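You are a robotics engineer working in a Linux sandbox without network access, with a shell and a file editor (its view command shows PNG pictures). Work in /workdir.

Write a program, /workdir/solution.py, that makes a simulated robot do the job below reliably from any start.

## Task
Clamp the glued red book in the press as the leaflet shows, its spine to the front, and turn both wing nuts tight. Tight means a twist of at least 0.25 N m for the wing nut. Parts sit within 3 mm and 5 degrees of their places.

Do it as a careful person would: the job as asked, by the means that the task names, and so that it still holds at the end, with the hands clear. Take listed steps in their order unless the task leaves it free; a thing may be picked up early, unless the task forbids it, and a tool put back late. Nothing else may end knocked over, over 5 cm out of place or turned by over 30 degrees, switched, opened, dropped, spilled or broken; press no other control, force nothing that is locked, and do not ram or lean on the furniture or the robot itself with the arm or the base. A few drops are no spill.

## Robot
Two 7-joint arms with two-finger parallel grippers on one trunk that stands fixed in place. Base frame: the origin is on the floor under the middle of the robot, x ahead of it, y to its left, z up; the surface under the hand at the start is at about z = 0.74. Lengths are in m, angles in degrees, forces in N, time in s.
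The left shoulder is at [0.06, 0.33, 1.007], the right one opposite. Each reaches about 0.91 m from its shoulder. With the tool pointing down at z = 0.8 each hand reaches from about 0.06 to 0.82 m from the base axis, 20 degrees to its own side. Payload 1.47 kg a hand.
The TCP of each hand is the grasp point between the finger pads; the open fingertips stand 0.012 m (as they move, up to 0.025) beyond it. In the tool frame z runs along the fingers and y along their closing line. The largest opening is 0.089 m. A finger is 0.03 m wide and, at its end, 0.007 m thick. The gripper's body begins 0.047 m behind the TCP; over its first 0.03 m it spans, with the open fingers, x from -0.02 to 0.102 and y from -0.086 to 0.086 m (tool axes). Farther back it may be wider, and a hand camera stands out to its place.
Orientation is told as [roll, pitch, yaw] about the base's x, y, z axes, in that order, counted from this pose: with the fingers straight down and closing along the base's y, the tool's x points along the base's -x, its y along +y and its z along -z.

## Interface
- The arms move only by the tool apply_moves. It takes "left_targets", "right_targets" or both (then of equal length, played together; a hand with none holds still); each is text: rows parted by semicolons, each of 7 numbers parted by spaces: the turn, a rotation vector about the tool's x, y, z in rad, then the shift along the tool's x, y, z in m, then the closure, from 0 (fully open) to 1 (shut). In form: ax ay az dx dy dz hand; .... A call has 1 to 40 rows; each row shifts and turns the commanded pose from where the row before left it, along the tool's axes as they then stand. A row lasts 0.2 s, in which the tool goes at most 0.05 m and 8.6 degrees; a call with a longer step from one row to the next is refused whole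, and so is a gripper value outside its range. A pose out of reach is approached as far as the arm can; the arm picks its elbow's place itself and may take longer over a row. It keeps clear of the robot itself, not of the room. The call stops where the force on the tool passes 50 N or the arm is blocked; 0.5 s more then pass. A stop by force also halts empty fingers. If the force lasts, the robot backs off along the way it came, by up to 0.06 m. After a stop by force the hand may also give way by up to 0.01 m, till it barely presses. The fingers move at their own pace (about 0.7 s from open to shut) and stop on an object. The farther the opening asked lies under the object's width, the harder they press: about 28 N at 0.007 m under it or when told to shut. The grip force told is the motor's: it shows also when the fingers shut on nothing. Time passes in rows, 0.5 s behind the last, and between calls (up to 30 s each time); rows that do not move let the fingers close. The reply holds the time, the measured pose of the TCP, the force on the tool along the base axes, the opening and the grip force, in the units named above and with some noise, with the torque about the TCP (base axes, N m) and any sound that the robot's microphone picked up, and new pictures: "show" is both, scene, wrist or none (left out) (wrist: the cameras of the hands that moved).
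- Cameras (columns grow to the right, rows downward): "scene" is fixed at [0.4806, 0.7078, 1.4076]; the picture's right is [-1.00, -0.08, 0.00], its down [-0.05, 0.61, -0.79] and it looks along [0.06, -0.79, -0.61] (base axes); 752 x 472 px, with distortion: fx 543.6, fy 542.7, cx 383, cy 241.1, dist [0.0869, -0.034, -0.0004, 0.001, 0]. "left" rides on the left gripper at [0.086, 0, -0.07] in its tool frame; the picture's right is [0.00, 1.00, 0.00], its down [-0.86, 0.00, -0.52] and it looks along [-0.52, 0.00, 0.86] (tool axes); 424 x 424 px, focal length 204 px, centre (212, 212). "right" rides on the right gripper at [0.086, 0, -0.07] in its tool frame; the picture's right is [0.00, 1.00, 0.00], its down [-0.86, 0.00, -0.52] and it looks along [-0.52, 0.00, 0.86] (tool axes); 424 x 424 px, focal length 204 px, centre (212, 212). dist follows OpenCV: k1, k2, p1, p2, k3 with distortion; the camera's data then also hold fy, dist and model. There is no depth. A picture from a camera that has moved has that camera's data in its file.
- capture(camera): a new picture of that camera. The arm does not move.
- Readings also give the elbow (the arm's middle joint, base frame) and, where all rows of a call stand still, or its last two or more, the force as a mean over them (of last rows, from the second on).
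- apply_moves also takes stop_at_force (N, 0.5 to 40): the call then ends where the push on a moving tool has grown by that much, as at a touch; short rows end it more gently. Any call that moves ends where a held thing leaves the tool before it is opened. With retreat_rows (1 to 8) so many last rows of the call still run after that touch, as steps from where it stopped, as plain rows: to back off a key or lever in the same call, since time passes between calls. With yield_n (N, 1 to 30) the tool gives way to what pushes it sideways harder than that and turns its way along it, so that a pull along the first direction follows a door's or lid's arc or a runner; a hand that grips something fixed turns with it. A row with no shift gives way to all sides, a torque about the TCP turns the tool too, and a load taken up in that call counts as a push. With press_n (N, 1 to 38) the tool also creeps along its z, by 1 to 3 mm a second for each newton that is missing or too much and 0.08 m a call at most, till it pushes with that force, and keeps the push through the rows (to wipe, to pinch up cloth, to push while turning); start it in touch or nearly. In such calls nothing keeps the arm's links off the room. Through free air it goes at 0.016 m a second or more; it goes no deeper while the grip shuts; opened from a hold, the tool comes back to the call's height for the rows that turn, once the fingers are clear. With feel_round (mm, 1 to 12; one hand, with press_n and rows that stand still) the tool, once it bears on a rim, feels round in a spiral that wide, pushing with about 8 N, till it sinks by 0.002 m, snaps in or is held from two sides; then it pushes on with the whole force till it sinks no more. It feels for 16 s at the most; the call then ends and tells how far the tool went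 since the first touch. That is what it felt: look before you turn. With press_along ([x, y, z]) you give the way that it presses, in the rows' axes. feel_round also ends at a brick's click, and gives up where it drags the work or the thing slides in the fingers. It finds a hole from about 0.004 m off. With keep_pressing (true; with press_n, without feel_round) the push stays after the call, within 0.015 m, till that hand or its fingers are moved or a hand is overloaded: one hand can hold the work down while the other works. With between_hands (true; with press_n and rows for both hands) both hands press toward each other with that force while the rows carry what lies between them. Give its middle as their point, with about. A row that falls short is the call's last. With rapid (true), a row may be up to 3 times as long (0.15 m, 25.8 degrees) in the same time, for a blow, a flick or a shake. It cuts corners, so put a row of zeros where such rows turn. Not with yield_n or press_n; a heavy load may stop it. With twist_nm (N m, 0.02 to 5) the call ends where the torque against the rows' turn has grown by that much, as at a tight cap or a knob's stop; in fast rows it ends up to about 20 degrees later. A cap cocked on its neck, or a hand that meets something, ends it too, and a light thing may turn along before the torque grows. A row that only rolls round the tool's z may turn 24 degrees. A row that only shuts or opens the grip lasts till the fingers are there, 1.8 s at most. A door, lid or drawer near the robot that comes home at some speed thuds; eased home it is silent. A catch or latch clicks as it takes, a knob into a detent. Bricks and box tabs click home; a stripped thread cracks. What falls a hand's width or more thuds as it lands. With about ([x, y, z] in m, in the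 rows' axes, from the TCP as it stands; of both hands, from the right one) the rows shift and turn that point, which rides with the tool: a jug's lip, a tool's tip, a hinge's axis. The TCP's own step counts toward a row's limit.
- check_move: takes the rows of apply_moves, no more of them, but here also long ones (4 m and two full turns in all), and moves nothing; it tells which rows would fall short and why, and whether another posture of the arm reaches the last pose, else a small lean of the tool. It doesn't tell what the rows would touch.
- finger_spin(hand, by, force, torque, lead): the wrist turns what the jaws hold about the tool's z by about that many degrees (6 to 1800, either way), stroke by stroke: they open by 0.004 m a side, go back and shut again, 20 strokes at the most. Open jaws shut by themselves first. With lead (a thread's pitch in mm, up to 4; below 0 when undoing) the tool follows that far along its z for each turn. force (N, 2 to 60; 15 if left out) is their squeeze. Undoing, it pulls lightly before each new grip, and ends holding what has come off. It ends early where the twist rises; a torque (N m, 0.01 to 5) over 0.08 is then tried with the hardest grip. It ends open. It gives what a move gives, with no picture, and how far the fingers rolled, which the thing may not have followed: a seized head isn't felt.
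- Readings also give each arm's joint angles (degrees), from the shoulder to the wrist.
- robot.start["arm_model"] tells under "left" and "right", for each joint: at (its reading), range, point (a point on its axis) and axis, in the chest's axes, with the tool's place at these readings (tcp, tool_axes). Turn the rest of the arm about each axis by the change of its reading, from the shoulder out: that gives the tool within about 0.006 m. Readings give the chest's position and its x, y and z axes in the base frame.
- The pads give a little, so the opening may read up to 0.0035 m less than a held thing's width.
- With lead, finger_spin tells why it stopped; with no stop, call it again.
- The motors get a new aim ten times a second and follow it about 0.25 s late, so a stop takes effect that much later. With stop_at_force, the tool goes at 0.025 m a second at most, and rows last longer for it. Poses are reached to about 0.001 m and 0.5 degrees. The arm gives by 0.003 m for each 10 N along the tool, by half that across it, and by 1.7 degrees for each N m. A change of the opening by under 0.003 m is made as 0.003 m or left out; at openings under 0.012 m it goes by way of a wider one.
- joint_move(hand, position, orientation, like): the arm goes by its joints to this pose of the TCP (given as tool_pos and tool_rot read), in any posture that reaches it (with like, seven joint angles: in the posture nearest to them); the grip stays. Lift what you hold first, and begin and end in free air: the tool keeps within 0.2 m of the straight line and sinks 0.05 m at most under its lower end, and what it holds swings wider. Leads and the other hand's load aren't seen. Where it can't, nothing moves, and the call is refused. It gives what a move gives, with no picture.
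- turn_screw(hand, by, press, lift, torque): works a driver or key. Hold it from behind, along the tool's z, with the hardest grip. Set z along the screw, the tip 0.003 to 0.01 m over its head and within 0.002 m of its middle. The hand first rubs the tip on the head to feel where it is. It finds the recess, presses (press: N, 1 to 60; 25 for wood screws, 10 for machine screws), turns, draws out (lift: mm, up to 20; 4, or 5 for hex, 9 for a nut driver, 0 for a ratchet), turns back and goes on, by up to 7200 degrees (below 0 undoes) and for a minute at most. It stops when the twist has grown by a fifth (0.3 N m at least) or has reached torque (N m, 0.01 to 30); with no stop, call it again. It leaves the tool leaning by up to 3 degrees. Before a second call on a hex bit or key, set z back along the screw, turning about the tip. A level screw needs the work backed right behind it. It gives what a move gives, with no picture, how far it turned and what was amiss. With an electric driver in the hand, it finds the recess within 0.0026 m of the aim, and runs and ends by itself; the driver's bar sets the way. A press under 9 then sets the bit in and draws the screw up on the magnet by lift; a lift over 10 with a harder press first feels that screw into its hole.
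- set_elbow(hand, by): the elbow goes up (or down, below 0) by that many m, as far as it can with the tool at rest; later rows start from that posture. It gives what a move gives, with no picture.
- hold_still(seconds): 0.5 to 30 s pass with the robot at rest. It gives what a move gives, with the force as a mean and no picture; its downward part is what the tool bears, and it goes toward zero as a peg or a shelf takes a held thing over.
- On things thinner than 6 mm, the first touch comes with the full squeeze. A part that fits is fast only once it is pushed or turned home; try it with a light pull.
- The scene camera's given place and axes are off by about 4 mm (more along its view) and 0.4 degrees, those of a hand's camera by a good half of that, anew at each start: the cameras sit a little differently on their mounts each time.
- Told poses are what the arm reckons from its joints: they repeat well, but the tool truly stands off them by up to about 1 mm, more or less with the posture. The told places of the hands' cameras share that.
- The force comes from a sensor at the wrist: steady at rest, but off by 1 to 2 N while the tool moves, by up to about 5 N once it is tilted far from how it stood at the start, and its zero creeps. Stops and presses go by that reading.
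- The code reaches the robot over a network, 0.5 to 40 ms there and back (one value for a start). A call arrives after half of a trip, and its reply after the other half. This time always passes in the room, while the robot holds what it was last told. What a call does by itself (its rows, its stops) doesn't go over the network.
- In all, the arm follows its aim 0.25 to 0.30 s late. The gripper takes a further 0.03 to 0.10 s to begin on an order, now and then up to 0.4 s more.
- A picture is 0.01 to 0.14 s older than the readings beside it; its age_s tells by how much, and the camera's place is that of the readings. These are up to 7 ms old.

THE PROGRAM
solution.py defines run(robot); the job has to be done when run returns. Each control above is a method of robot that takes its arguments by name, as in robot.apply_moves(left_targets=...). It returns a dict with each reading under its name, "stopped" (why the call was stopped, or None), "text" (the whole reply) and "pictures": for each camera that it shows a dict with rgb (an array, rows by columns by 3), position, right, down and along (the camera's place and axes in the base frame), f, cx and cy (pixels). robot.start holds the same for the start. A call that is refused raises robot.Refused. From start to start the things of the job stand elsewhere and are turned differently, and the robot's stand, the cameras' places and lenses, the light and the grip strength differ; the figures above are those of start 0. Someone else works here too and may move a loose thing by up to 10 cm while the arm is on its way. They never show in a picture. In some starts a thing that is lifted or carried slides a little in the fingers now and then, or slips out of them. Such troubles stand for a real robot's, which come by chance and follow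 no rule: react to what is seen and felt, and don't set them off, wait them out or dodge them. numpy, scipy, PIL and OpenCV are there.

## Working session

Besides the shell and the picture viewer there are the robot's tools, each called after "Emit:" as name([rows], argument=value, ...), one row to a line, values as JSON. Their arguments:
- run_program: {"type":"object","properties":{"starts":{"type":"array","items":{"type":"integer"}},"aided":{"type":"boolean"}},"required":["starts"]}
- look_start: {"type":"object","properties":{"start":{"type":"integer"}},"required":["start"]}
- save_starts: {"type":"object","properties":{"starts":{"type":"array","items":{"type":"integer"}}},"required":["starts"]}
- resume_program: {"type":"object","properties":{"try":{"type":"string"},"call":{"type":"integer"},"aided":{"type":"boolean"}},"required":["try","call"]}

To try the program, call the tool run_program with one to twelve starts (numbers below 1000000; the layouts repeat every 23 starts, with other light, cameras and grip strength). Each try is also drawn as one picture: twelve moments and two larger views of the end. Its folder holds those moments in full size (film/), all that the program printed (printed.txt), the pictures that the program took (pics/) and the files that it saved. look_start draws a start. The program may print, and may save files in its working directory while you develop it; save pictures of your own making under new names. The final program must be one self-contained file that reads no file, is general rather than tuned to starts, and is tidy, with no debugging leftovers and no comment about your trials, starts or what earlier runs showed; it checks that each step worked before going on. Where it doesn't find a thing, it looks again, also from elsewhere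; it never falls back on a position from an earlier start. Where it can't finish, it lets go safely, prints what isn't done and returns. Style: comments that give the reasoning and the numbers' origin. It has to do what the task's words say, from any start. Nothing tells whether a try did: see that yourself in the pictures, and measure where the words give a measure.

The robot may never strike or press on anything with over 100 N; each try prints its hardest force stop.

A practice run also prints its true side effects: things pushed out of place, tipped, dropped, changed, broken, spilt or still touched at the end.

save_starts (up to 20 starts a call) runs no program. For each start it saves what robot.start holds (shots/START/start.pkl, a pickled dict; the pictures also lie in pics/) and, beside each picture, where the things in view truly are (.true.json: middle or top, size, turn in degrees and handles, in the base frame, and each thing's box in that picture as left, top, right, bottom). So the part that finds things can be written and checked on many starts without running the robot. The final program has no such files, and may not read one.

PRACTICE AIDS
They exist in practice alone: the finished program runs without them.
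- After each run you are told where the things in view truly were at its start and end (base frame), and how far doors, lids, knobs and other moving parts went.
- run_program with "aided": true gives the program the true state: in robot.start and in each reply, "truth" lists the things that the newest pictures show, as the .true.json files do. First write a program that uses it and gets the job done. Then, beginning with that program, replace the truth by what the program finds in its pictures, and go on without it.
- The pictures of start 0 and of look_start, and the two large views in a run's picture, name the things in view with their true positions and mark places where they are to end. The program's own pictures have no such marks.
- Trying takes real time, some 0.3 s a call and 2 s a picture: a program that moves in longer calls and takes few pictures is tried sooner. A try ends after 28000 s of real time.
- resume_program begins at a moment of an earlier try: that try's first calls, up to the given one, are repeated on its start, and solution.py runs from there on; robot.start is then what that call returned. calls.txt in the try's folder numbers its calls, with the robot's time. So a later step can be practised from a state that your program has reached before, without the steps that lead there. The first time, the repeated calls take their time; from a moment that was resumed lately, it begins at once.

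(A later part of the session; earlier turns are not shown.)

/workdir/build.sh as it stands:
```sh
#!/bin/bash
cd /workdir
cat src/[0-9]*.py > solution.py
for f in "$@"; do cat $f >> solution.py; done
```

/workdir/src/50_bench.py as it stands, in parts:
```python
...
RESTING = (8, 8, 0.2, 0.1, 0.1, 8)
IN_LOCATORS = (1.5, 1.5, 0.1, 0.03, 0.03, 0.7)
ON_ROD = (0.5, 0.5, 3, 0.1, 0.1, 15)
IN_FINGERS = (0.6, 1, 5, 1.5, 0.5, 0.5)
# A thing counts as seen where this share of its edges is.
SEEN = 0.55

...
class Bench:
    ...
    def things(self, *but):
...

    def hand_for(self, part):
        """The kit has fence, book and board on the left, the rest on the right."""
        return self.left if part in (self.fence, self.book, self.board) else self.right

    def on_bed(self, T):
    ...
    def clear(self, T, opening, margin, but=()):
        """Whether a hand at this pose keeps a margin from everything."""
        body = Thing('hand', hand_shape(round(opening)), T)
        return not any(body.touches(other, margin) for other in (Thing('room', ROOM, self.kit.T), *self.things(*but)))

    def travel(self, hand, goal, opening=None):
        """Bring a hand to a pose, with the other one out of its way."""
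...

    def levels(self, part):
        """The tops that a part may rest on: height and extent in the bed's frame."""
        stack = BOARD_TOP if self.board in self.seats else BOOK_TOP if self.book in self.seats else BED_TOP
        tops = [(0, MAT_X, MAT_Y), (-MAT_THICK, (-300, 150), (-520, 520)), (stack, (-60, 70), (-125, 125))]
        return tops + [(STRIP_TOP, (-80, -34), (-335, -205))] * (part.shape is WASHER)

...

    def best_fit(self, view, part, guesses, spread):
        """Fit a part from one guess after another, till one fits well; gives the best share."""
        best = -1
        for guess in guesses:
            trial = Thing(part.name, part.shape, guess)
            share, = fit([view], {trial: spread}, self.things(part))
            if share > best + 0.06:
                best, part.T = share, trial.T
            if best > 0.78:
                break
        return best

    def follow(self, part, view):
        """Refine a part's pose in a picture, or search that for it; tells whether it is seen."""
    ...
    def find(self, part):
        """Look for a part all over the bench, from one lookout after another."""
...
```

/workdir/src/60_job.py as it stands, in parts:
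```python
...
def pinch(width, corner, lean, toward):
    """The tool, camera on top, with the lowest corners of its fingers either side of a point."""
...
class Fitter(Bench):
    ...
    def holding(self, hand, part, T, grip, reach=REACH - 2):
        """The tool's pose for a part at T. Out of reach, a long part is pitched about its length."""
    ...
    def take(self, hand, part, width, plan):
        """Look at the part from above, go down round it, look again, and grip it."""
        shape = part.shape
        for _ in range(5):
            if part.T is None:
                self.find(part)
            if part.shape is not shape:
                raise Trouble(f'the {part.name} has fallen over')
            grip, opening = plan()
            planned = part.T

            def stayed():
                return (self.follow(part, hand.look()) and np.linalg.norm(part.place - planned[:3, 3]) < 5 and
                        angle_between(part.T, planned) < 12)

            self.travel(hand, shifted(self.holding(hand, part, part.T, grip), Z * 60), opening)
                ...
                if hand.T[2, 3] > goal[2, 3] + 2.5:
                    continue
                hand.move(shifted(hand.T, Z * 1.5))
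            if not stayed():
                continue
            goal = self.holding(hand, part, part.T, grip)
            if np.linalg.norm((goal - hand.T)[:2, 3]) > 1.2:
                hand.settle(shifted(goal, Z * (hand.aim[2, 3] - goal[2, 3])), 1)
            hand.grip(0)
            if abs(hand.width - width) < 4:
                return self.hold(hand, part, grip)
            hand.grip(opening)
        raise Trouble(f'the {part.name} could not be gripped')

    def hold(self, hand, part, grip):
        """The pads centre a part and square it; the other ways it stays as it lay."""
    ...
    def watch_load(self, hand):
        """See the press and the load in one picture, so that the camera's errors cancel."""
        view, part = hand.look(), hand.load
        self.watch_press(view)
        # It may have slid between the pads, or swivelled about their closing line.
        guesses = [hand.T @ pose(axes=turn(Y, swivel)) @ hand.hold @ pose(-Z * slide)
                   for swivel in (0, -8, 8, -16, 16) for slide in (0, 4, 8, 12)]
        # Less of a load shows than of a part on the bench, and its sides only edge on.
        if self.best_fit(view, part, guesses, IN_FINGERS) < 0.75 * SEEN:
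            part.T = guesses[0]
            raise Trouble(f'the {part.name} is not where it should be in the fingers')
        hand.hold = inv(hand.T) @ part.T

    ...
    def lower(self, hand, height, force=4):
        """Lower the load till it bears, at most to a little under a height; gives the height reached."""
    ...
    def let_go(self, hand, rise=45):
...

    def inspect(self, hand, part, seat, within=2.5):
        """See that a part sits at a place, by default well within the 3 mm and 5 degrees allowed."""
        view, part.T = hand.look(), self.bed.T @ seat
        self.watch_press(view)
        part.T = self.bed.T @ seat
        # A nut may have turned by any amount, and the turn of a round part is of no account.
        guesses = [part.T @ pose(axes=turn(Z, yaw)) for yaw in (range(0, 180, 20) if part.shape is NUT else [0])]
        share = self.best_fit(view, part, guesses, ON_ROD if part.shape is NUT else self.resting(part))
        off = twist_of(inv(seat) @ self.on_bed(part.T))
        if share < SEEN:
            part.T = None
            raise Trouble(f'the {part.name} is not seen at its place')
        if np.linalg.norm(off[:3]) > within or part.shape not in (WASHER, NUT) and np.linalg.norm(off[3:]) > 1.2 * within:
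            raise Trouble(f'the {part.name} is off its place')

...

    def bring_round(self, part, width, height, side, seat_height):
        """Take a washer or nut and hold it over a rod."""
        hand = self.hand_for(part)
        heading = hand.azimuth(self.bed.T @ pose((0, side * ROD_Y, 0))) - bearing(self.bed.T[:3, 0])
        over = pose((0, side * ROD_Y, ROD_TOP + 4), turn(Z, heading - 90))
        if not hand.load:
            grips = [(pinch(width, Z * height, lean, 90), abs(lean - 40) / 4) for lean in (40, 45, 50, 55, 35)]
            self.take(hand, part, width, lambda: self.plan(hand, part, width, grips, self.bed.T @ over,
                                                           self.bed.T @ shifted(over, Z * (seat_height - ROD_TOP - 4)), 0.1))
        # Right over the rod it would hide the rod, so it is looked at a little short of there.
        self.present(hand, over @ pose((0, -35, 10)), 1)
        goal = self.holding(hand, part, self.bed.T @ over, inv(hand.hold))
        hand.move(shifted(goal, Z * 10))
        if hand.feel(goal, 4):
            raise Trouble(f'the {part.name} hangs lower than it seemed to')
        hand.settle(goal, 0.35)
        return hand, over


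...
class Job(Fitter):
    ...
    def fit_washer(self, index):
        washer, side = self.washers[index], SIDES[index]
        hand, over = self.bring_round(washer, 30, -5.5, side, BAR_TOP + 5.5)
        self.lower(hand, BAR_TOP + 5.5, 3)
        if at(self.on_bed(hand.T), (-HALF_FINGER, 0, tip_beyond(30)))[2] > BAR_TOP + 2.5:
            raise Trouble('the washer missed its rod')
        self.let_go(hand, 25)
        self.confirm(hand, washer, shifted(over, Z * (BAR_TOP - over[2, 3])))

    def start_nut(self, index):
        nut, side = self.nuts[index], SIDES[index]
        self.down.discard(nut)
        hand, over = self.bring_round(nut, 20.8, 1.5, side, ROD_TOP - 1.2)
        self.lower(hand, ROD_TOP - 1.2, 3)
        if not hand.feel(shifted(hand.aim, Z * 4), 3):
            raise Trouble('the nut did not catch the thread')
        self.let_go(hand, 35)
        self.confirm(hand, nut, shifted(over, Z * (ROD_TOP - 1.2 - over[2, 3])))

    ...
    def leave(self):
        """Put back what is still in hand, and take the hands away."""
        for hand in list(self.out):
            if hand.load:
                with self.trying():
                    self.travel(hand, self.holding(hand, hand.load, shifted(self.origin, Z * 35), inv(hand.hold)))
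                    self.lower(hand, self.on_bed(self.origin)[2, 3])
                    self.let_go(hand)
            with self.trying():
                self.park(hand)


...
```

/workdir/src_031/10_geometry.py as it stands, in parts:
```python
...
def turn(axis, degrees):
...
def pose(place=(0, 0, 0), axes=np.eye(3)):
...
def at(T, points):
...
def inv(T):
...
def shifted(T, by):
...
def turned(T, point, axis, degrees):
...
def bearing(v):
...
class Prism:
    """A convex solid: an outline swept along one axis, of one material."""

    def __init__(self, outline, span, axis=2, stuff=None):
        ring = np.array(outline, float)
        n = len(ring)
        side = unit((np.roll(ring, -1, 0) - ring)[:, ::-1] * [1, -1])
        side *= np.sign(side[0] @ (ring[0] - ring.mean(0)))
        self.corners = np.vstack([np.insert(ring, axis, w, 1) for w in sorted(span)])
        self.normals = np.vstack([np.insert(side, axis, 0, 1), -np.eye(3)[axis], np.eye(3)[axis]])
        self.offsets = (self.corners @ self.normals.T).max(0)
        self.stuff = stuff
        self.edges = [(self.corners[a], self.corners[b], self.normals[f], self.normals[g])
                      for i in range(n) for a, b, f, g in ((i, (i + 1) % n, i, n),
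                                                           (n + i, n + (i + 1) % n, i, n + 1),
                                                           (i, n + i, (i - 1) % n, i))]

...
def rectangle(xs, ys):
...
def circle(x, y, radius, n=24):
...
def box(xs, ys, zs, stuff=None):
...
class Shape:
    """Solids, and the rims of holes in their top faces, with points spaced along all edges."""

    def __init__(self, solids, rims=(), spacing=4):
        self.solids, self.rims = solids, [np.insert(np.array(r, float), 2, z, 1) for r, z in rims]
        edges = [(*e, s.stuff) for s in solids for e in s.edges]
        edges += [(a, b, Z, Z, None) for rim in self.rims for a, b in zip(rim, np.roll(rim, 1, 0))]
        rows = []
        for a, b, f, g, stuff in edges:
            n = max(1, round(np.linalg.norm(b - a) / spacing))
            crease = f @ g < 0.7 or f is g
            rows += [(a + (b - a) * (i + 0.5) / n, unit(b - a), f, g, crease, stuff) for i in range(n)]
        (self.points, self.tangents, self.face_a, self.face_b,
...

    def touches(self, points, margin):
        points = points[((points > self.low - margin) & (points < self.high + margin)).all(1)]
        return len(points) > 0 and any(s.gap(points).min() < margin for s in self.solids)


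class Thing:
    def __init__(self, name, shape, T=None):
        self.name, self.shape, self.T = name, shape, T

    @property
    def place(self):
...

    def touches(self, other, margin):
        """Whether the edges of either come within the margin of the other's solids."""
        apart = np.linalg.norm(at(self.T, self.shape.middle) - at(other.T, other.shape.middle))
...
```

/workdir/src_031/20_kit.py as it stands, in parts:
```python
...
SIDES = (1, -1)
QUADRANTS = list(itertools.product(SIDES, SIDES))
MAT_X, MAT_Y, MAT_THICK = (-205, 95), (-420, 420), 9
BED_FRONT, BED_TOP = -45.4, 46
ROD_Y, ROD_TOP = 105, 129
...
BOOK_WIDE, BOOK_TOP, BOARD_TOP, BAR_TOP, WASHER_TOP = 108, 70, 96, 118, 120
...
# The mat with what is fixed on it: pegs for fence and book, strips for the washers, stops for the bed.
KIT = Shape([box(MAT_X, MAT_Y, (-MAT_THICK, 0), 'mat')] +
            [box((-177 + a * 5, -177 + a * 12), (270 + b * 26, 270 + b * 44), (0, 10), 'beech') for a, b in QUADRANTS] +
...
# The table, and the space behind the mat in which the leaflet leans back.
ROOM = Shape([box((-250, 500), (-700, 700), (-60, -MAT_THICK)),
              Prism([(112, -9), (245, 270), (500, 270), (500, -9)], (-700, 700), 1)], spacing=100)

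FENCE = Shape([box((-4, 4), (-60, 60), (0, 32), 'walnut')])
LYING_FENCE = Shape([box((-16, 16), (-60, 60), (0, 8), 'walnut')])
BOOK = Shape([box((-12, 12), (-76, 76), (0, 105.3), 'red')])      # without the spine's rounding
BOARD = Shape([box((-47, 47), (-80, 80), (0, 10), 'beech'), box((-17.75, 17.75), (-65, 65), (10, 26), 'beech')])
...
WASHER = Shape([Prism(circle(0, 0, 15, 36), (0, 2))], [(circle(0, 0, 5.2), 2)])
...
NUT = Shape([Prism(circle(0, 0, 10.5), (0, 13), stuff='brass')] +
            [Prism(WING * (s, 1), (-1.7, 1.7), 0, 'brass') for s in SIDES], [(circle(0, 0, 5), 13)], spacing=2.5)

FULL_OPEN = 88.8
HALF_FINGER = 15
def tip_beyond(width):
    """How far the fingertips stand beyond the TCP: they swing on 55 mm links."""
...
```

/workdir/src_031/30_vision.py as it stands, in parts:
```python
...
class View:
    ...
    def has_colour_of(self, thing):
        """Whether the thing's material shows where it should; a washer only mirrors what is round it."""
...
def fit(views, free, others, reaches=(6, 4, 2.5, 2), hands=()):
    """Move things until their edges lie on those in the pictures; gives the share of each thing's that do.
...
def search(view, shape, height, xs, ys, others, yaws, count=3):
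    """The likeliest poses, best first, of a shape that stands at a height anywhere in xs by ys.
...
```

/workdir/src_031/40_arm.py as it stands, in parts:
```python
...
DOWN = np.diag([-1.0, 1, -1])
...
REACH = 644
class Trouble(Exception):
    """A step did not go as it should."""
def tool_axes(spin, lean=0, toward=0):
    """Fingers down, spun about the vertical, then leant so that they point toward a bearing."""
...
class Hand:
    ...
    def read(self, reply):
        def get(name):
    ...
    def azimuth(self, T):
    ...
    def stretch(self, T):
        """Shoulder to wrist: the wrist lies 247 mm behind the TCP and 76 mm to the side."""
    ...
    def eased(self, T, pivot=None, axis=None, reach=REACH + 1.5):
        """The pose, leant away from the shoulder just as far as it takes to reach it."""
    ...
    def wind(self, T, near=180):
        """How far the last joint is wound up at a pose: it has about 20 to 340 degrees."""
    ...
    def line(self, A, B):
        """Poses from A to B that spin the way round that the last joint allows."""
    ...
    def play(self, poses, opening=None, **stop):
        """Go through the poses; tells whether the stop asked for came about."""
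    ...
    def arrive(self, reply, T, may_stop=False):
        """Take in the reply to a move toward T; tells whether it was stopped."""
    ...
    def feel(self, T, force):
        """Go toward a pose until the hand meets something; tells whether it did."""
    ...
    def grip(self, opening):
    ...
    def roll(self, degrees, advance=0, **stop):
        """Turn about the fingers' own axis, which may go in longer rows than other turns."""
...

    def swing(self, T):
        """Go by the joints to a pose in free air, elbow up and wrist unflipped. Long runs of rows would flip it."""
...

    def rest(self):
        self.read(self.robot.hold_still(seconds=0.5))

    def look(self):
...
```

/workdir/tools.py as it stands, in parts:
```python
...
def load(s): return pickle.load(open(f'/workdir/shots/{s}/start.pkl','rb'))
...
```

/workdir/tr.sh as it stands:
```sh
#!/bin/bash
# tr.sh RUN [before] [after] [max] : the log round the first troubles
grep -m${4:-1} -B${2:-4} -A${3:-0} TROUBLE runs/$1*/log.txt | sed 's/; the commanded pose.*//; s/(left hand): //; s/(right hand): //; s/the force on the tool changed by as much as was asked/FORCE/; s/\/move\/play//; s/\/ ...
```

```bash
cd /workdir; cat dev.py; cat t4.py; cat ov.py; cat tools.py | head -40; ./tr.sh 032_start121 3 12 2 | cut -c1-220; ls runs/032_start121/pics | tail -30 | tr '\n' ' '
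```

```text
"""offline helpers for the final program's vision"""
import tools, pickle, glob, json, os
from solution import *
import solution as S
np.set_printoptions(suppress=True,precision=2,linewidth=170)
MOUNT=pose((86,0,-70),Rotation.from_matrix(np.array([[0,1,0],[-.857,0,-.515],[-.515,0,.857]]).T).as_matrix())
class FH:
    def __init__(s,side,cal=np.zeros(6)): s.side=side; s.mount=pose_of(np.array(cal,float)); s.width=88.8; s.base=np.eye(4)
def view_of(p,hand,width=88.8):
    if isinstance(p,str): p=tools.pic(p)
    C=Rotation.from_matrix(np.array([p['right'],p['down'],p['along']]).T).as_matrix()
    hand.T=pose(np.array(p['position'])*1e3,C)@inv(MOUNT);hand.width=width
    v=View(p,hand);v.raw=p['rgb'];return v
def true_things(s):
    b=tools.bedxy(s)*1e3;out=[Thing('kit',KIT,pose(b)),Thing('bed',BED,pose(b))]
    for t in tools.truth(s%23):
        c=np.array(t['centre'])*1e3;z=t['foot_top_z'][0]*1e3;n=t['name']
        sh={'fence strip':FENCE,'glued book':BOOK,'pressing board':BOARD,'cross bar':BAR,'washer':WASHER,'wing nut':NUT}.get(n)
        if sh is None: continue
        yaw=t['yaw']+(90 if sh in(FENCE,BOARD,BAR,NUT) else 0);T=pose((c[0],c[1],z),turn(Z,yaw))
        if sh is FENCE and t['foot_top_z'][1]*1e3-z<12: T=pose(c,turn(Z,yaw)@turn(Y,90))@pose((0,0,-16))
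        out.append(Thing(n.split()[0 if sh is FENCE else -1],sh,T))
    return out
def overlay(v,things,k=2,crop=None):
    im=cv2.resize(v.raw,None,fx=k,fy=k,interpolation=cv2.INTER_CUBIC);eye=v.camera[:3,3]
    for t in things:
        if t.T is None: continue
        sh=t.shape;P=at(t.T,sh.points);d=unit(at(inv(t.T),eye)-sh.points);a=(sh.face_a*d).sum(1)>0;b=(sh.face_b*d).sum(1)>0
        ok=((a^b)|(a&b&sh.crease))&(at(inv(v.camera),P)[:,2]>10)
        for o in things:
            if o.T is not None: ok&=~o.hides(P,eye,-.15)
        for u in v.project(P[ok]): cv2.circle(im,tuple(((u+.5)*k-.5).round().astype(int)),1,(0,255,0) if t.name!='hand' else (0,255,255),-1)
    im=im[::-1,::-1]
    return (im[crop[1]*k:crop[3]*k,crop[0]*k:crop[2]*k] if crop else im).copy()
def grid(ims,out,cols):
    while len(ims)%cols: ims.append(ims[0]*0)
    tools.save(out,np.vstack([np.hstack(ims[i:i+cols]) for i in range(0,len(ims),cols)]))
from dev import *
import sys
of=S.fit
def fit2(views,free,others,reaches=(6,4,2.5,2),hands=()):
    r=of(views,free,others,reaches,hands)
    t=list(free)[0]
    if r[0]>.3: print('   ',t.name,t.place,t.T[2,:3],r,[v.has_colour_of(t) for v in views])
    return r
S.fit=fit2
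Bench.find=lambda s,p: print('FIND',p.name)
sys.argv=['t3',sys.argv[1]];exec(open('t3.py').read().replace("s.n={}","s.n={}").replace("h.aim=np.eye(4)","h.aim=np.eye(4)"))
import sys,glob,tools
d=glob.glob(f'runs/{sys.argv[1]}*')[0];f=sorted(glob.glob(d+'/o*.jpg'))
if len(sys.argv)>2: f=[f'{d}/o{int(n):03d}.jpg' for n in sys.argv[2:]]
else: f=f[-2:]
tools.sheet(f,'v/s.png',cols=min(len(f),2 if len(f)<=4 else 3),k=1 if len(f)<=2 else .75,flip=False)
import cv2, numpy as np, pickle, json
def load(s): return pickle.load(open(f'/workdir/shots/{s}/start.pkl','rb'))
def save(path, rgb, k=1):
    im = cv2.resize(rgb,None,fx=k,fy=k,interpolation=cv2.INTER_CUBIC) if k!=1 else rgb
    cv2.imwrite(path, im[...,::-1] if im.ndim==3 else im)
def truth(s):
    seen={}; 
    for c in ['scene','left','right']:
        for t in json.load(open(f'/workdir/shots/{s}/pics/000_{c}.true.json'))['things']:
            seen[(t['name'],tuple(t['centre']))]=t
    return list(seen.values())
def ray(p,uv):
    uv=np.atleast_2d(np.array(uv,float))
    K=np.array([[p['f'],0,p['cx']],[0,p.get('fy',p['f']),p['cy']],[0,0,1]])
    n=cv2.undistortPoints(uv[:,None,:],K,np.array(p.get('dist',np.zeros(5)),float))[:,0]
    return n[:,:1]*np.array(p['right'])+n[:,1:]*np.array(p['down'])+np.array(p['along'])
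def onz(p,uv,z):
    r=ray(p,uv); o=np.array(p['position'])
    return o+r*((z-o[2])/r[:,2:])
def proj(p,X):
    X=np.atleast_2d(X)-np.array(p['position'])
    c=X@np.array([p['right'],p['down'],p['along']]).T
    K=np.array([[p['f'],0,p['cx']],[0,p.get('fy',p['f']),p['cy']],[0,0,1]])
    return cv2.projectPoints(c,np.zeros(3),np.zeros(3),K,np.array(p.get('dist',np.zeros(5)),float))[0][:,0]
def pic(path):
    p=json.load(open(path[:-4]+'.json')); p['rgb']=cv2.imread(path)[...,::-1].copy(); return p
np.set_printoptions(suppress=True,precision=4,linewidth=160)
import glob
def sheet(paths,out,cols=3,k=1,flip=True,crop=None):
    ims=[]
    for f in paths:
        im=cv2.imread(f)
        if crop: im=im[crop[1]:crop[3],crop[0]:crop[2]]
        if flip and 'scene' not in f: im=im[::-1,::-1].copy()
        im=cv2.resize(im,None,fx=k,fy=k,interpolation=cv2.INTER_CUBIC if k>=1 else cv2.INTER_AREA)
        cv2.putText(im,f.split('/')[-1][:-4],(3,14),0,.5,(0,255,255),1)
        ims.append(im)
    H=max(i.shape[0] for i in ims);W=max(i.shape[1] for i in ims)
    ims=[cv2.copyMakeBorder(i,0,H-i.shape[0],0,W-i.shape[1],0) for i in ims]
    while len(ims)%cols: ims.append(ims[0]*0)
 fit@195 round/take/stayed/follow wing nut share 0.92 moved [-0. -0.1 0. 0. 0. -0. ] onbed [-150.7 -410.1 -0.3 0.1 -0.1 -147.8] est-true [ 0.5 1.1 -1.6] tilt 0 yaw 122.0
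196 290s work/start_nut/bring_round/take/grip r [-152.6 -405.8 30.3] w20.7 F[ 0.4 -0.2 0. ] Tz-0.03 q[-33 20 21 133 -99 33 132]
197 292s bring_round/present/travel/cross r [-152.5 -404.9 205.6] w0.0 F[ 0.6 -0.3 -0.1] Tz-0.04 q[-33 -7 21 137 -54 32 89] heard: thud stopped in row 10 the held thing left the tool
!!! TROUBLE work/start_nut/bring_round/present/travel/cross/arrive the wing nut slipped out of the fingers
198 293s work/back_off/grip r [-152.6 -405. 205.7] w12.0 F[ 0.6 -0.3 0.1] Tz-0.04 q[-33 -7 21 137 -54 32 89]
199 295s work/back_off r [-162.5 -388.6 228.7] w12.0 F[ 0.7 -0.1 -0.3] Tz-0.07 q[-31 -12 21 138 -48 34 85]
=== STEP 199 left wing nut on its rod
200 298s work/find/look_from/travel/cross/swing r [-149.7 -289.7 211.1] w12.0 F[-0.3 -1.6 -0.7] Tz0.11 q[-20 -13 14 141 12 27 -15]
201 299s work/find/look_from/travel/cross r [-150.3 -290.2 205. ] w88.8 F[-0.5 -1.7 -0.7] Tz0.11 q[-20 -12 14 141 12 26 -15]
204 303s work/find/look_from/travel/cross/swing r [-109.3 -380.2 205.5] w88.5 F[-0.3 -0.9 -0.6] Tz-0.01 q[ -27 20 3 94 22 77 -121]
=== STEP 206 left wing nut on its rod
207 310s rt_nut/bring_round/take/travel/cross/swing r [-169.2 -418.2 207.8] w88.5 F[ 0.5 0.1 -0.3] Tz-0.05 q[-35 -11 18 142 -53 25 81]
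208 311s ut/bring_round/take/travel/cross r [-168.6 -418.3 90.5] w44.4 F[ 0.4 -0.3 -0.2] Tz-0.02 q[-37 7 19 139 -92 24 119]
 fit@210 round/take/stayed/follow wing nut share 0.40 moved [ 0.2 0.4 0. -0. -0. -0. ] onbed [-167.1 -422.3 -0.2 0. -0.1 -142.8] est-true [2.1 1.9 4.5] tilt 141 yaw 122.0
211 315s take/find/look_from/travel/cross r [-169.6 -418.2 210.1] w44.4 F[ 0.5 -0.4 -0.1] Tz-0.03 q[-34 -11 17 142 -52 25 81]
212 318s und/take/find/look_from/travel/cross/swing r [-149.9 -289.9 209.9] w44.4 F[ 0.2 -1.3 -1.1] Tz0.09 q[-20 -13 14 141 12 26 -15]
--
288 426s rt_nut/bring_round/take/travel/cross/swing r [-163.5 -424. 205.6] w88.8 F[0.8 0.9 0.4] Tz-0.09 q[ 6 1 -13 126 -50 55 108]
289 428s ut/bring_round/take/travel/cross r [-163.4 -424.3 89.9] w44.7 F[0.9 1.3 0.2] Tz-0.11 q[ 5 14 -15 129 -58 42 122]
 fit@291 round/take/stayed/follow wing nut share 0.36 moved [ 1.3 -2.4 -0. -0. 0. 4.3] onbed [-165.1 -426. -0.2 0.1 -0.1 -169.9] est-true [ 4.1 -1.8 4.5] tilt 141 yaw 122.0
!!! TROUBLE work/start_nut/bring_round/take the wing nut could not be gripped
292 430s work/back_off/grip r [-163.6 -424.3 90.2] w56.7 F[0.9 1. 0.5] Tz-0.11 q[ 5 14 -15 129 -58 42 122]
293 432s work/back_off r [-164.6 -404.4 113.6] w56.7 F[0.7 1. 0.6] Tz-0.10 q[ 7 10 -13 130 -56 46 120]
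=== STEP 293 left wing nut on its rod
294 434s work/find/look_from/travel/cross r [-165.7 -404.2 211.9] w56.7 F[1.2 0.9 0.3] Tz-0.14 q[ 8 0 -12 126 -49 58 109]
295 437s work/find/look_from/travel/cross/swing r [-149.7 -290.6 210.1] w56.7 F[-0.1 -1.5 -1.2] Tz0.08 q[-20 -12 14 141 12 27 -15]
296 438s work/find/look_from/travel/cross r [-150.2 -289.9 205.3] w88.8 F[ 0.1 -1.2 -1. ] Tz0.08 q[-20 -12 14 141 12 26 -15]
299 443s work/find/look_from/travel/cross/swing r [-109.3 -380.1 204.7] w88.8 F[ 0.1 -0.6 -0.8] Tz0.02 q[ -26 20 2 95 23 77 -121]
=== STEP 301 left wing nut on its rod
302 449s rt_nut/bring_round/take/travel/cross/swing r [-169. -418.6 207.6] w88.8 F[ 0.6 -0.3 -0.4] Tz-0.03 q[-34 -11 16 142 -53 24 81]
303 451s ut/bring_round/take/travel/cross r [-168.4 -418.4 90.9] w44.7 F[ 0.6 -0.2 -0.3] Tz-0.03 q[-36 7 18 139 -94 23 120]
 fit@305 round/take/stayed/follow wing nut share 0.43 moved [-0.8 2.7 0. 0. 0. 1.3] onbed [-164.8 -423.7 -0.2 0. -0.1 -141. ] est-true [4.4 0.5 4.5] tilt 141 yaw 122.0
306 454s take/find/look_from/travel/cross r [-169.4 -418.3 209.5] w44.7 F[ 0.7 -0.3 -0.6] Tz-0.05 q[-33 -11 16 142 -53 24 80]
625_right.json 625_right.png 629_right.json 629_right.png 632_right.json 632_right.png 637_right.json 637_right.png 642_right.json 642_right.png 645_right.json 645_right.png 649_right.json 649_right.png 653_right.json 653_right.png 656_right.json 656_right.png 659_right.json 659_right.png 662_right.json 662_right.png 666_right.json 666_right.png 672_right.json 672_right.png 675_right.json 675_right.png 679_right.json 679_right.png 
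```

```bash
cd /workdir; cp -r src src_036; python3 - <<'E'
import re
def sub(f,a,b,n=1):
    s=open(f).read(); assert s.count(a)>=1,(f,a); assert n!=1 or s.count(a)==1,(f,a,s.count(a)); open(f,'w').write(s.replace(a,b))
g='src/10_geometry.py'
sub(g,"""    def __init__(self, outline, span, axis=2, stuff=None):
        ring = np.array(outline, float)""","""    def __init__(self, outline, span, axis=2, stuff=None, T=np.eye(4)):
        self.moved = functools.partial(Prism, outline, span, axis, stuff)
        ring = np.array(outline, float)""")
sub(g,"""        self.corners = np.vstack([np.insert(ring, axis, w, 1) for w in sorted(span)])
        self.normals = np.vstack([np.insert(side, axis, 0, 1), -np.eye(3)[axis], np.eye(3)[axis]])
""","""        self.corners = at(T, np.vstack([np.insert(ring, axis, w, 1) for w in sorted(span)]))
        self.normals = np.vstack([np.insert(side, axis, 0, 1), -np.eye(3)[axis], np.eye(3)[axis]]) @ T[:3, :3].T
""")
sub(g,"""    def __init__(self, solids, rims=(), spacing=4):
        self.solids, self.rims = solids, [np.insert(np.array(r, float), 2, z, 1) for r, z in rims]
        edges = [(*e, s.stuff) for s in solids for e in s.edges]
        edges += [(a, b, Z, Z, None) for rim in self.rims for a, b in zip(rim, np.roll(rim, 1, 0))]
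""","""    def __init__(self, solids, rims=(), spacing=4):
        self.solids, self.spacing = solids, spacing
        edges = [(*e, s.stuff) for s in solids for e in s.edges]
        for outline, z in rims:
            rim = np.insert(np.array(outline, float), 2, z, 1)
            edges += [(a, b, Z, Z, None) for a, b in zip(rim, np.roll(rim, 1, 0))]
""")
sub(g,"""    def touches(self, points, margin):
        points = points[""","""    def laid(self, axes, point):
        \"\"\"The shape in another stance, with its frame on the ground under the given point.\"\"\"
        T = pose(-np.r_[(axes @ point)[:2], (self.corners @ axes[2]).min()], axes)
        return Shape([s.moved(T) for s in self.solids], spacing=self.spacing)

    def touches(self, points, margin):
        points = points[""")
sub(g,"""    def __init__(self, name, shape, T=None):
        self.name, self.shape, self.T = name, shape, T
""","""    def __init__(self, name, shape, T=None):
        self.name, self.shape, self.T = name, shape, T
        self.upright = shape
""")
k='src/20_kit.py'
sub(k,"""LYING_FENCE = Shape([box((-16, 16), (-60, 60), (0, 8), 'walnut')])
""","")
sub(k,"""FULL_OPEN = 88.8""","""# How parts lie when they have fallen over. A nut lies on its hub's side, rolled till a wing is down,
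# or on both wings and the hub's upper rim; its frame is then under the wings' tips, x the way its top points.
LYING_FENCE = FENCE.laid(turn(Y, 90), FENCE.middle)
LYING_BOOK = BOOK.laid(turn(Y, 90), BOOK.middle)
TUMBLED_NUTS = [NUT.laid(turn(Y, tilt) @ turn(Z, roll), Z * 18.7) for tilt, roll in ((90, -17), (90, 17), (127, 0))]
FALLEN = {FENCE: [LYING_FENCE], BOOK: [LYING_BOOK], NUT: TUMBLED_NUTS}

FULL_OPEN = 88.8""")

a='src/40_arm.py'
s=open(a).read(); i=s.index("    def swing(self, T):"); j=s.index("    def rest(self):")
s=s[:i]+'''    def by_joints(self, T, like):
        """Try a move by the joints to a pose, in the posture nearest to some angles; tells whether it was made."""
        told = inv(self.base) @ T
        angles = Rotation.from_matrix(told[:3, :3] @ DOWN).as_euler('xyz', degrees=True)
        try:
            reply = self.robot.joint_move(hand=self.side, position=(told[:3, 3] / 1000).tolist(),
                                          orientation=angles.tolist(), like=[float(q) for q in like])
        except self.robot.Refused:
            return False
        self.arrive(reply, T)
        return True

    def pose_at(self, joints):
        """The tool's pose at some joint angles, from the arm's model."""
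        start = self.robot.start
        model = start['arm_model'][self.side]
        T = pose(np.array(model['tcp']) * 1000, np.array(model['tool_axes']).T)
        for i in reversed(range(7)):
            T = turned(T, np.array(model['point'][i]) * 1000, np.array(model['axis'][i]), joints[i] - model['at'][i])
        return self.base @ pose(np.array(start['chest position']) * 1000, np.array(start['chest axes']).T) @ T

    def unflip(self):
        """Turn the wrist back to the middle of its range, in steps that are short enough to be allowed."""
        joints, level = self.joints, self.T[2, 3]
        for like in np.linspace(joints, [*joints[:4], 0, 20, np.clip(joints[4] + joints[6], -160, 160)], 4)[1:]:
            T = self.pose_at(like)
            self.by_joints(shifted(T, Z * max(0, level - T[2, 3])), like)

    def swing(self, T):
        """Go by the joints to a pose in free air, elbow up and wrist in the middle of its range.

        Long runs of rows would let the posture drift, so they are the last resort.
        """
        wrist = [110, 0, 50, self.wind(T) - 180]
        for again in (False, True):
            if again:
                self.unflip()
            if any(self.by_joints(T, [*shoulder, *wrist])
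                   for shoulder in ([15 - self.sign * self.azimuth(T), 10, -15], self.joints[:3])):
                return
        self.play(self.line(self.aim, T))

'''+s[j:]
open(a,'w').write(s)
E
python3 -c "
import tools;S=tools.load(1);print(S['chest axes'],S['chest position'])"; grep -n "STEP" runs/032_start104/log.txt | head; grep -c "cross/swing/play" runs/03[12]*/log.txt | tr '\n' ' '; cat t3.py
```

```text
[[1.0, 0.0004, 0.0], [-0.0004, 1.0, 0.0], [0.0, 0.0, 1.0]] [0.0, -0.0001, 1.007]
18:=== STEP 36 fence in its slot
36:=== STEP 55 book on the bed
48:=== STEP 67 book on the bed
51:=== STEP 71 book on the bed
88:=== STEP 109 pressing board on the book
107:=== STEP 129 cross bar on the rods
127:=== STEP 150 left washer on its rod
140:=== STEP 164 left washer on its rod
145:=== STEP 168 left washer on its rod
150:=== STEP 172 left washer on its rod
runs/031_start0/log.txt:0 runs/031_start26/log.txt:0 runs/031_start40/log.txt:1 runs/031_start5/log.txt:0 runs/031_start61/log.txt:0 runs/031_start7/log.txt:0 runs/032_start102/log.txt:1 runs/032_start104/log.txt:9 runs/032_start106/log.txt:0 runs/032_start108/log.txt:0 runs/032_start110/log.txt:1 runs/032_start113/log.txt:0 runs/032_start121/log.txt:0 runs/032_start123/log.txt:0 runs/032_start126/log.txt:0 runs/032_start128/log.txt:0 runs/032_start134/log.txt:0 runs/032_start137/log.txt:0 from dev import *
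import time,sys
class FB(Bench):
    def __init__(s,d):
        s.d=d;S.Hand=lambda r,side: FH(side);Bench.__init__(s,None);s.n={}
        for h in s.hands: h.sign=1 if h.side=='left' else -1;h.aim=np.eye(4)
    def guess_press(s): return shifted(true_things(int(s.d.split('start')[1]))[0].T,(20,-10,0))
    def park(s,h): pass
    def look_from(s,h,l):
        s.n[h]=s.n.get(h,0)+1;return view_of(sorted(glob.glob(s.d+f'/pics/*{h.side}.png'))[s.n[h]],h)
for d in sorted(glob.glob(sys.argv[1])):
    t0=time.time();B=FB(d);B.survey();th=true_things(int(d.split('start')[1]));out=''
    for p in B.parts:
        if p.T is None: out+=f' {p.name}:MISSING';continue
        t=min([t for t in th if t.shape is p.shape],key=lambda t:np.linalg.norm(t.place-p.place),default=None)
        if t is None: out+=' notruth';continue
        e=at(inv(B.kit.T)@p.T,p.shape.middle)-at(inv(th[0].T)@t.T,p.shape.middle);a=wrap(bearing(p.T[:3,1])-bearing(t.T[:3,1]),180)*(p.shape is not WASHER)
        out+=f' {p.name[:2]}:{np.linalg.norm(e):.1f}/{a:.0f}'
    print(d[-7:],out,f'{time.time()-t0:.0f}s')
```

```bash
cd /workdir; grep -B1 -A1 "cross/swing/play" runs/031_start40/log.txt runs/032_start102/log.txt runs/032_start110/log.txt | sed 's/  */ /g' | cut -c20-200; sed -n 127,140p runs/032_start104/log.txt | sed 's/  */ /g' | cut -c1-150
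```

```text
g.txt- 66 105s rk/lay_book/present/travel/cross/move/play l [ 40.6 265.9 297.4] w24.0 F[ 1.3 0.4 -3.3] Tz-0.09 q[ -22 36 14 58 16 92 -101]
g.txt: 69 108s k/lay_book/present/travel/cross/swing/play l [-63.4 -3.2 297.3] w24.0 F[ 1.5 -0.5 -4. ] Tz-0.08 q[ -50 -30 71 133 118 24 -175]
g.txt- 70 110s rk/lay_book/present/travel/cross/move/play l [-62.5 -3.2 124.7] w24.0 F[ 1.7 -0.8 -4.2] Tz-0.05 q[ -73 -70 98 141 153 55 -172]

og.txt-232 334s bring_round/present/travel/cross/move/play r [-159.1 -280.8 213.4] w20.8 F[ 0.8 -0.5 -0.9] Tz-0.08 q[ -1 -4 22 128 -40 72 121]
og.txt:235 340s ring_round/present/travel/cross/swing/play r [ -37.3 -116.4 213.8] w20.8 F[-1. -0.3 -1.5] Tz-0.02 q[ 6 2 12 136 -1 3 1]
og.txt-236 341s bring_round/present/travel/cross/move/play r [ -37.8 -116.7 173.3] w20.8 F[-0.6 -0.3 -1.7] Tz0.00 q[ 11 7 6 137 -10 -4 9]

og.txt-122 204s /bring_long/present/travel/cross/move/play l [-78.9 358.4 264.3] w36.0 F[ 0.1 0.1 -1.7] Tz0.02 q[ 21 27 -25 81 -19 75 94]
og.txt:125 212s bring_long/present/travel/cross/swing/play l [ 2.2 6.5 265.2] w36.0 F[ 0.1 0.2 -1.3] Tz-0.01 q[ 4 57 24 33 8 83 -73]
og.txt-126 214s /bring_long/present/travel/cross/move/play l [ 3. 6.8 122.4] w36.0 F[-0.1 0.3 -0.3] Tz0.00 q[ 0 56 25 59 10 61 -81]
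=== STEP 150 left washer on its rod
151 236s er/bring_round/take/travel/cross/move/play r [ -1.3 -5.2 210.5] w50.4 F[ 0. 0.4 -0.1] Tz-0.03 q[ 5 44 26 65 11 62 -72]
152 239s washer/bring_round/take/travel/cross/swing r [ -62.1 -220.4 210.3] w50.4 F[ 0.4 0.7 -0.4] Tz-0.11 q[-17 4 27 133 -23 4 22]
153 242s er/bring_round/take/travel/cross/move/play r [ -61.9 -219.9 91.2] w54.3 F[ 0.2 0.7 -0.2] Tz-0.09 q[ 1 23 4 116 -122 -2 117]
 fit@155 round/take/stayed/follow washer share 0.92 moved [-0.2 0.1 0. 0. -0. 0.2] onbed [ -56.7 -220. 7.9 0. -0.1 -80.1] est-true [ 0.3 -0.6 -2.3] ti
156 246s work/fit_washer/bring_round/take/move/play r [ -61.9 -219.9 31.7] w54.3 F[0.4 0.7 0.1] Tz-0.09 q[ -10 32 18 114 -137 7 128]
 fit@158 round/take/stayed/follow washer share 0.82 moved [ 0.1 -0. 0. -0. -0. 0.3] onbed [ -56.7 -220.1 8. 0. -0.1 -79.9] est-true [ 0.3 -0.7 -2.2] t
159 248s work/fit_washer/bring_round/take/grip/play r [ -62.1 -219.9 31.8] w29.1 F[0.2 0.7 0.1] Tz-0.09 q[ -10 32 18 114 -137 7 128]
160 251s bring_round/present/travel/cross/move/play r [ -62.6 -220.1 210.9] w29.1 F[ 0.4 0.6 -0.3] Tz-0.09 q[ 59 27 -65 105 -123 -32 134]
163 254s ring_round/present/travel/cross/swing/play r [-34.3 72.8 209. ] w28.8 F[ 0.3 0.6 -0.6] Tz-0.07 q[ 43 68 -62 24 -114 -61 166] right hand out o
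!!! TROUBLE work/fit_washer/bring_round/present/travel/cross/swing/play/arrive the right arm did not get where it should
164 256s work/back_off/move/play r [-35.6 70.7 216.8] w28.8 F[ 0.3 0.5 -0.3] Tz-0.07 q[ 47 70 -82 30 -95 -65 161] right hand out of reach, approached 
!!! TROUBLE work/back_off/move/play/arrive the right arm did not get where it should
=== STEP 164 left washer on its rod
```

```bash
cd /workdir; cat > ed.py <<'E'
def sub(f,a,b):
    f=[x for x in __import__('glob').glob('/workdir/src/*.py') if f in x][0]
    s=open(f).read(); assert s.count(a)==1,(f,a,s.count(a)); open(f,'w').write(s.replace(a,b))
def span(f,a,b,new):
    f=[x for x in __import__('glob').glob('/workdir/src/*.py') if f in x][0]
    s=open(f).read(); assert s.count(a)==1,(f,a,s.count(a)); i=s.index(a); j=s.index(b,i+1) if b else len(s); open(f,'w').write(s[:i]+new+s[j:])
E
python3 - <<'E'
from ed import *
span('40_',"    def unflip(self):","    def rest(self):",'''    def unflip(self):
        """Turn the wrist back to the middle of its range, in steps that are short enough to be allowed."""
        *arm, roll, bend, spin = joints = self.joints
        level = self.T[2, 3]
        for like in np.linspace(joints, [*arm, 0, bend * np.cos(np.radians(roll)), np.clip(roll + spin, -160, 160)], 4)[1:]:
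            T = self.pose_at(like)
            self.by_joints(shifted(T, Z * max(0, level - T[2, 3])), like)

    def swing(self, T):
        """Go by the joints to a pose in free air, elbow up and wrist in the middle of its range.

        Long runs of rows let the posture drift, so they are the last resort.
        """
        def made():
            return any(self.by_joints(T, [*shoulder, 110, 0, 50, self.wind(T) - 180])
                       for shoulder in ([15 - self.sign * self.azimuth(T), 10, -15], self.joints[:3]))

        if made():
            return
        if abs(self.joints[4]) > 90:
            self.unflip()
            if made():
                return
        self.play(self.line(self.aim, T))

''')
sub('10_',"""    def touches(self, other, margin):
        \"\"\"Whether the edges""","""    def holds(self, point, margin):
        return self.shape.touches(at(inv(self.T), [point]), margin)

    def touches(self, other, margin):
        \"\"\"Whether the edges""")
sub('50_',"""IN_LOCATORS =""","""ASKEW = (8, 8, 3, 12, 12, 8)
IN_LOCATORS =""")
sub('50_',"""# A thing counts as seen where this share of its edges is.
SEEN = 0.55""","""# A thing counts as seen where the first share of its edges is, and as beyond doubt at the second.
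SEEN, WELL_SEEN = 0.55, 0.78""")
sub('50_',"if best > 0.78:","if best > WELL_SEEN:")
sub('50_',"""    def hand_for(self, part):""","""    def obstacles(self, *but):
        return [Thing('room', ROOM, self.kit.T), *self.things(*but)]

    def hand_for(self, part):""")
sub('50_',"for other in (Thing('room', ROOM, self.kit.T), *self.things(*but)))","for other in self.obstacles(*but))")
span('50_',"    def levels(self, part):","    def best_fit(",'''    def tops(self, part, xs, ys):
        """The tops within xs by ys of the bed's frame that a part may lie on: height, and extent in x and y."""
        region = at(self.kit.T, [(x, y, 0) for x, y in rectangle(xs, ys)])[:, :2]
        solids = [(t.T, s) for t in self.things(part, self.fence, *self.nuts, *self.washers) for s in t.shape.solids]
        for T, solid in [(self.kit.T, TABLE), *solids]:
            corners = at(T, solid.corners)
            low, high = np.maximum(corners.min(0)[:2], region.min(0)), np.minimum(corners.max(0)[:2], region.max(0))
            if (high - low > max(15, part.shape.radius / 2)).all():
                yield corners[:, 2].max(), *np.c_[low, high]

    def may_lie(self, trial, part):
        """Whether a part could lie so: borne from below, and neither in something nor one with its twin."""
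        others = self.obstacles(part)
        slack = 1.5 + trial.shape.radius * np.linalg.norm(trial.T[:2, 2])
        return any(t.holds(trial.place, slack) for t in others) and not any(
            t.holds(trial.place + Z * slack, 0) or trial.touches(t, -3) or
            t.upright is part.upright and np.linalg.norm(t.place - trial.place) < 18 for t in others)

    def spot(self, part, view, xs, ys, views=None):
        """Search a picture for a part, upright or fallen, within xs by ys of the bed's frame; tells whether it is there."""
        others, best = self.things(part), 0
        for shape in (part.upright, *FALLEN.get(part.upright, ())):
            half = 180 if shape in TUMBLED_NUTS else 90
            yaws = [0] if shape is WASHER else np.arange(-half, half, np.clip(600 // shape.radius, 5, 15))
            finds = []
            for level, *extent in self.tops(part, xs, ys):
                higher = [t for t in others if t is not self.kit and at(t.T, t.shape.middle)[2] > level]
                finds += search(view, shape, level, *extent, higher, yaws)
            for (score, T), spread in itertools.product(sorted(finds, key=lambda f: -f[0])[:8], (RESTING, ASKEW)):
                if score < 0.3 or spread is ASKEW and best > WELL_SEEN:
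                    continue
                trial = Thing(part.name, shape, T)
                share, = fit(views or [view], {trial: spread}, others, (9, 6, 4, 2.5, 2))
                # The more freedom a fit has, the less it proves.
                share -= 0.1 * (spread is ASKEW)
                merit = share + (score - 0.6) / 4
                if share > SEEN and merit > best and view.has_colour_of(trial) and self.may_lie(trial, part):
                    best, part.shape, part.T = merit, shape, trial.T
            if best > WELL_SEEN:
                break
        return best > 0

    @staticmethod
    def resting(part):
        """RESTING for a part whichever of its faces is down."""
        return np.abs(np.reshape(RESTING, (2, 3)) @ np.eye(3)[np.argsort(abs(part.T[2, :3]), kind='stable')]).ravel()

''')
sub('20_',"""ROOM = Shape([box((-250, 500), (-700, 700), (-60, -MAT_THICK)),
              Prism(""","""TABLE = box((-250, 500), (-700, 700), (-60, -MAT_THICK))
ROOM = Shape([TABLE, Prism(""")
sub('20_',"MAT_X, MAT_Y, MAT_THICK = (-205, 95), (-420, 420), 9","MAT_THICK = 9")
sub('20_',"box(MAT_X, MAT_Y, (","box((-205, 95), (-420, 420), (")

j='60_'
sub(j,"""        shape = part.shape
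        for _ in range(5):""","""        upright = part.shape is part.upright
        for _ in range(5):""")
sub(j,"""            if part.shape is not shape:
                raise Trouble(f'the {part.name} has fallen over')""","""            if (part.shape is part.upright) != upright:
                raise Trouble(f'the {part.name} does not lie the way it did')""")
sub(j,"""            hand.grip(0)
            if abs(hand.width - width) < 4:
                return self.hold""","""            # Where a part can only be had right at the ground, the fingertips feel for that.
            if not self.clear(shifted(goal, -Z), width, 0, [part]):
                hand.grip(width + 8)
                hand.feel(shifted(hand.aim, Z * -5), 3)
            hand.grip(0)
            if abs(hand.width - width) < 4:
                return self.hold""")
sub(j,"""            part.T = guesses[0]
            raise Trouble(f'the {part.name} is not where it should be in the fingers')""","""            part.T = guesses[0]
            self.put_back(hand)
            raise Trouble(f'the {part.name} was not where it should be in the fingers')""")
sub(j,"""    def inspect(self, hand, part, seat, within=2.5):""","""    def put_back(self, hand):
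        \"\"\"Set the load down where it was taken, by feel, since it may hang lower than it did.\"\"\"
        self.travel(hand, self.holding(hand, hand.load, shifted(self.origin, Z * 45), inv(hand.hold)))
        self.lower(hand, self.on_bed(self.origin)[2, 3])
        self.let_go(hand)

    def inspect(self, hand, part, seat, within=2.5):""")
sub(j,"""                    self.travel(hand, self.holding(hand, hand.load, shifted(self.origin, Z * 35), inv(hand.hold)))
                    self.lower(hand, self.on_bed(self.origin)[2, 3])
                    self.let_go(hand)
""","""                    self.put_back(hand)
""")
sub(j,"def bring_round(self, part, width, height, side, seat_height):","def bring_round(self, part, width, heights, side, seat_height):")
sub(j,"""            grips = [(pinch(width, Z * height, lean, 90), abs(lean - 40) / 4) for lean in (40, 45, 50, 55, 35)]""",
"""            grips = [(pinch(width, Z * height, lean, 90), abs(lean - 40) / 4 + 2 * height)
                     for lean in (40, 45, 50, 55, 35) for height in heights]""")
sub(j,"""self.bring_round(washer, 30, -5.5, side, BAR_TOP + 5.5)
        self.lower(hand, BAR_TOP + 5.5, 3)""","""self.bring_round(washer, 30, (-5.5, -2.5, 0.5), side, BAR_TOP + 5.5)
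        self.lower(hand, BAR_TOP, 3)""")
sub(j,"""    def start_nut(self, index):
        nut, side = self.nuts[index], SIDES[index]
        self.down.discard(nut)
        hand, over = self.bring_round(nut, 20.8, 1.5, side, ROD_TOP - 1.2)""",'''    def pinch_wings(self, hand, nut):
        """The grip on a tumbled nut's wing tips: upright, on the ground, the camera behind the nut if the wrist allows."""
        for spin, rise in itertools.product((180, 0), np.arange(-4, 10, 0.5)):
            T = hand.eased(pose(nut.place + Z * (tip_beyond(52) + rise), tool_axes(bearing(nut.T[:3, 0]) + spin)), nut.place)
            if abs(hand.wind(T) - 180) < 145 and all(self.clear(T, opening, 0.2, [nut]) for opening in (52, 66)):
                return inv(nut.T) @ T, 66
        raise Trouble(f'the {nut.name} lies where the hand cannot take it')

    def stand_nut(self, nut):
        """Tip a tumbled nut toward upright by as far as the hand can lean; from 45 degrees on it falls upright.

        Each go takes it from its back to its side, or from there to its foot. With the camera before
        the nut the hand can't lean, so that go only turns it round.
        """
        hand = self.hand_for(nut)
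        for _ in range(4):
            if not hand.load:
                self.take(hand, nut, 52, lambda: self.pinch_wings(hand, nut))
            lean = 57 if hand.hold[0, 0] > 0 else 0
            for x, y, toward in itertools.product((-135, 15), (-270, -220, -320, -170, -370), (0, -30, 30, -60, 60)):
                place = at(self.kit.T, (x, y, 0))
                T = pinch(52, place, lean, hand.azimuth(pose(place)) + toward + (0 if lean else 110))
                if (not any(Thing('room', ELBOW_ROOM, pose(place)).touches(t, 0) for t in self.obstacles(nut)) and
                        hand.stretch(T) < REACH and self.clear(shifted(T, Z * 4), 66, 3, [nut])):
                    break
            else:
                raise Trouble(f'there is no room to stand the {nut.name} up')
            self.travel(hand, shifted(T, Z * 30))
            hand.feel(shifted(T, Z * -3), 3)
            self.let_go(hand)
            if not self.follow(nut, hand.look()):
                self.find(nut)
            if nut.shape is NUT:
                return
        raise Trouble(f'the {nut.name} does not stay upright')

    def start_nut(self, index):
        nut, side = self.nuts[index], SIDES[index]
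        self.down.discard(nut)
        if nut.shape is not NUT:
            self.stand_nut(nut)
        hand, over = self.bring_round(nut, 20.8, [1.5], side, ROD_TOP - 1.2)''')
sub('20_',"FALLEN = {","ELBOW_ROOM = Shape([Prism(circle(0, 0, 45), (3, 30))])      # what a nut needs to fall upright and be taken\nFALLEN = {")
E
./build.sh; python3 - <<'E'
from dev import *
for s in TUMBLED_NUTS+[LYING_BOOK,LYING_FENCE]: print(s.low,s.high,s.middle)
g=pose(Z*22,tool_axes(180)); print(inv(g))
for s in TUMBLED_NUTS: print([x.corners[:,2].min().round(1) for x in s.solids])
E
python3 t3.py 'runs/032_start1[02]*'
```

```text
[-18.7  -25.36   0.  ] [ 6.3  25.36 21.08] [-6.2   0.   10.54]
[-18.7  -25.36   0.  ] [ 6.3  25.36 21.08] [-6.2   0.   10.54]
[-21.28 -26.     0.  ] [ 6.05 26.   24.82] [-7.61  0.   12.41]
[-52.65 -76.     0.  ] [52.65 76.   24.  ] [-0.  0. 12.]
[-16. -60.   0.] [16. 60.  8.] [-0.  0.  4.]
[[ 1. -0.  0.  0.]
 [-0. -1. -0. -0.]
 [-0. -0. -1. 22.]
 [ 0.  0.  0.  1.]]
[np.float64(0.0), np.float64(1.3), np.float64(11.5)]
[np.float64(0.0), np.float64(11.5), np.float64(1.3)]
[np.float64(0.2), np.float64(0.0), np.float64(0.0)]
tart102  bo:0.1/0 pr:0.3/0 cr:0.6/0 fe:0.3/0 wi:0.5/-0 wi:0.7/0 wa:0.4/0 wa:0.5/0 15s
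tart104  bo:0.4/-0 pr:0.2/-1 cr:0.7/0 fe:0.3/-0 wi:0.9/0 wi:0.8/-0 wa:0.6/0 wa:0.6/0 15s
tart106  bo:0.3/0 pr:0.2/0 cr:0.5/0 fe:0.2/-0 wi:0.7/-1 wi:0.6/-0 wa:0.3/-0 wa:0.3/-0 15s
tart108  bo:0.4/-0 pr:0.4/-0 cr:0.7/-0 fe:0.4/-1 wi:0.6/-0 wi:0.7/-0 wa:0.7/0 wa:0.5/0 14s
tart121  bo:0.3/0 pr:0.2/-0 cr:0.6/0 fe:0.3/-0 wi:0.8/0 wi:0.6/0 wa:0.4/-0 wa:0.4/0 15s
tart123  bo:0.2/0 pr:0.2/-0 cr:0.5/0 fe:0.2/0 wi:0.5/-0 wi:0.4/0 wa:0.3/-0 wa:0.5/-0 15s
tart126  bo:0.3/-0 pr:0.4/-0 cr:1.1/-0 fe:0.5/0 wi:1.0/-1 wi:0.9/-0 wa:0.4/-0 wa:0.4/0 15s
tart128  bo:0.5/0 pr:0.2/-0 cr:0.8/-0 fe:0.3/-0 wi:1.0/0 wi:0.5/-0 wa:0.3/0 wa:0.5/0 15s
```

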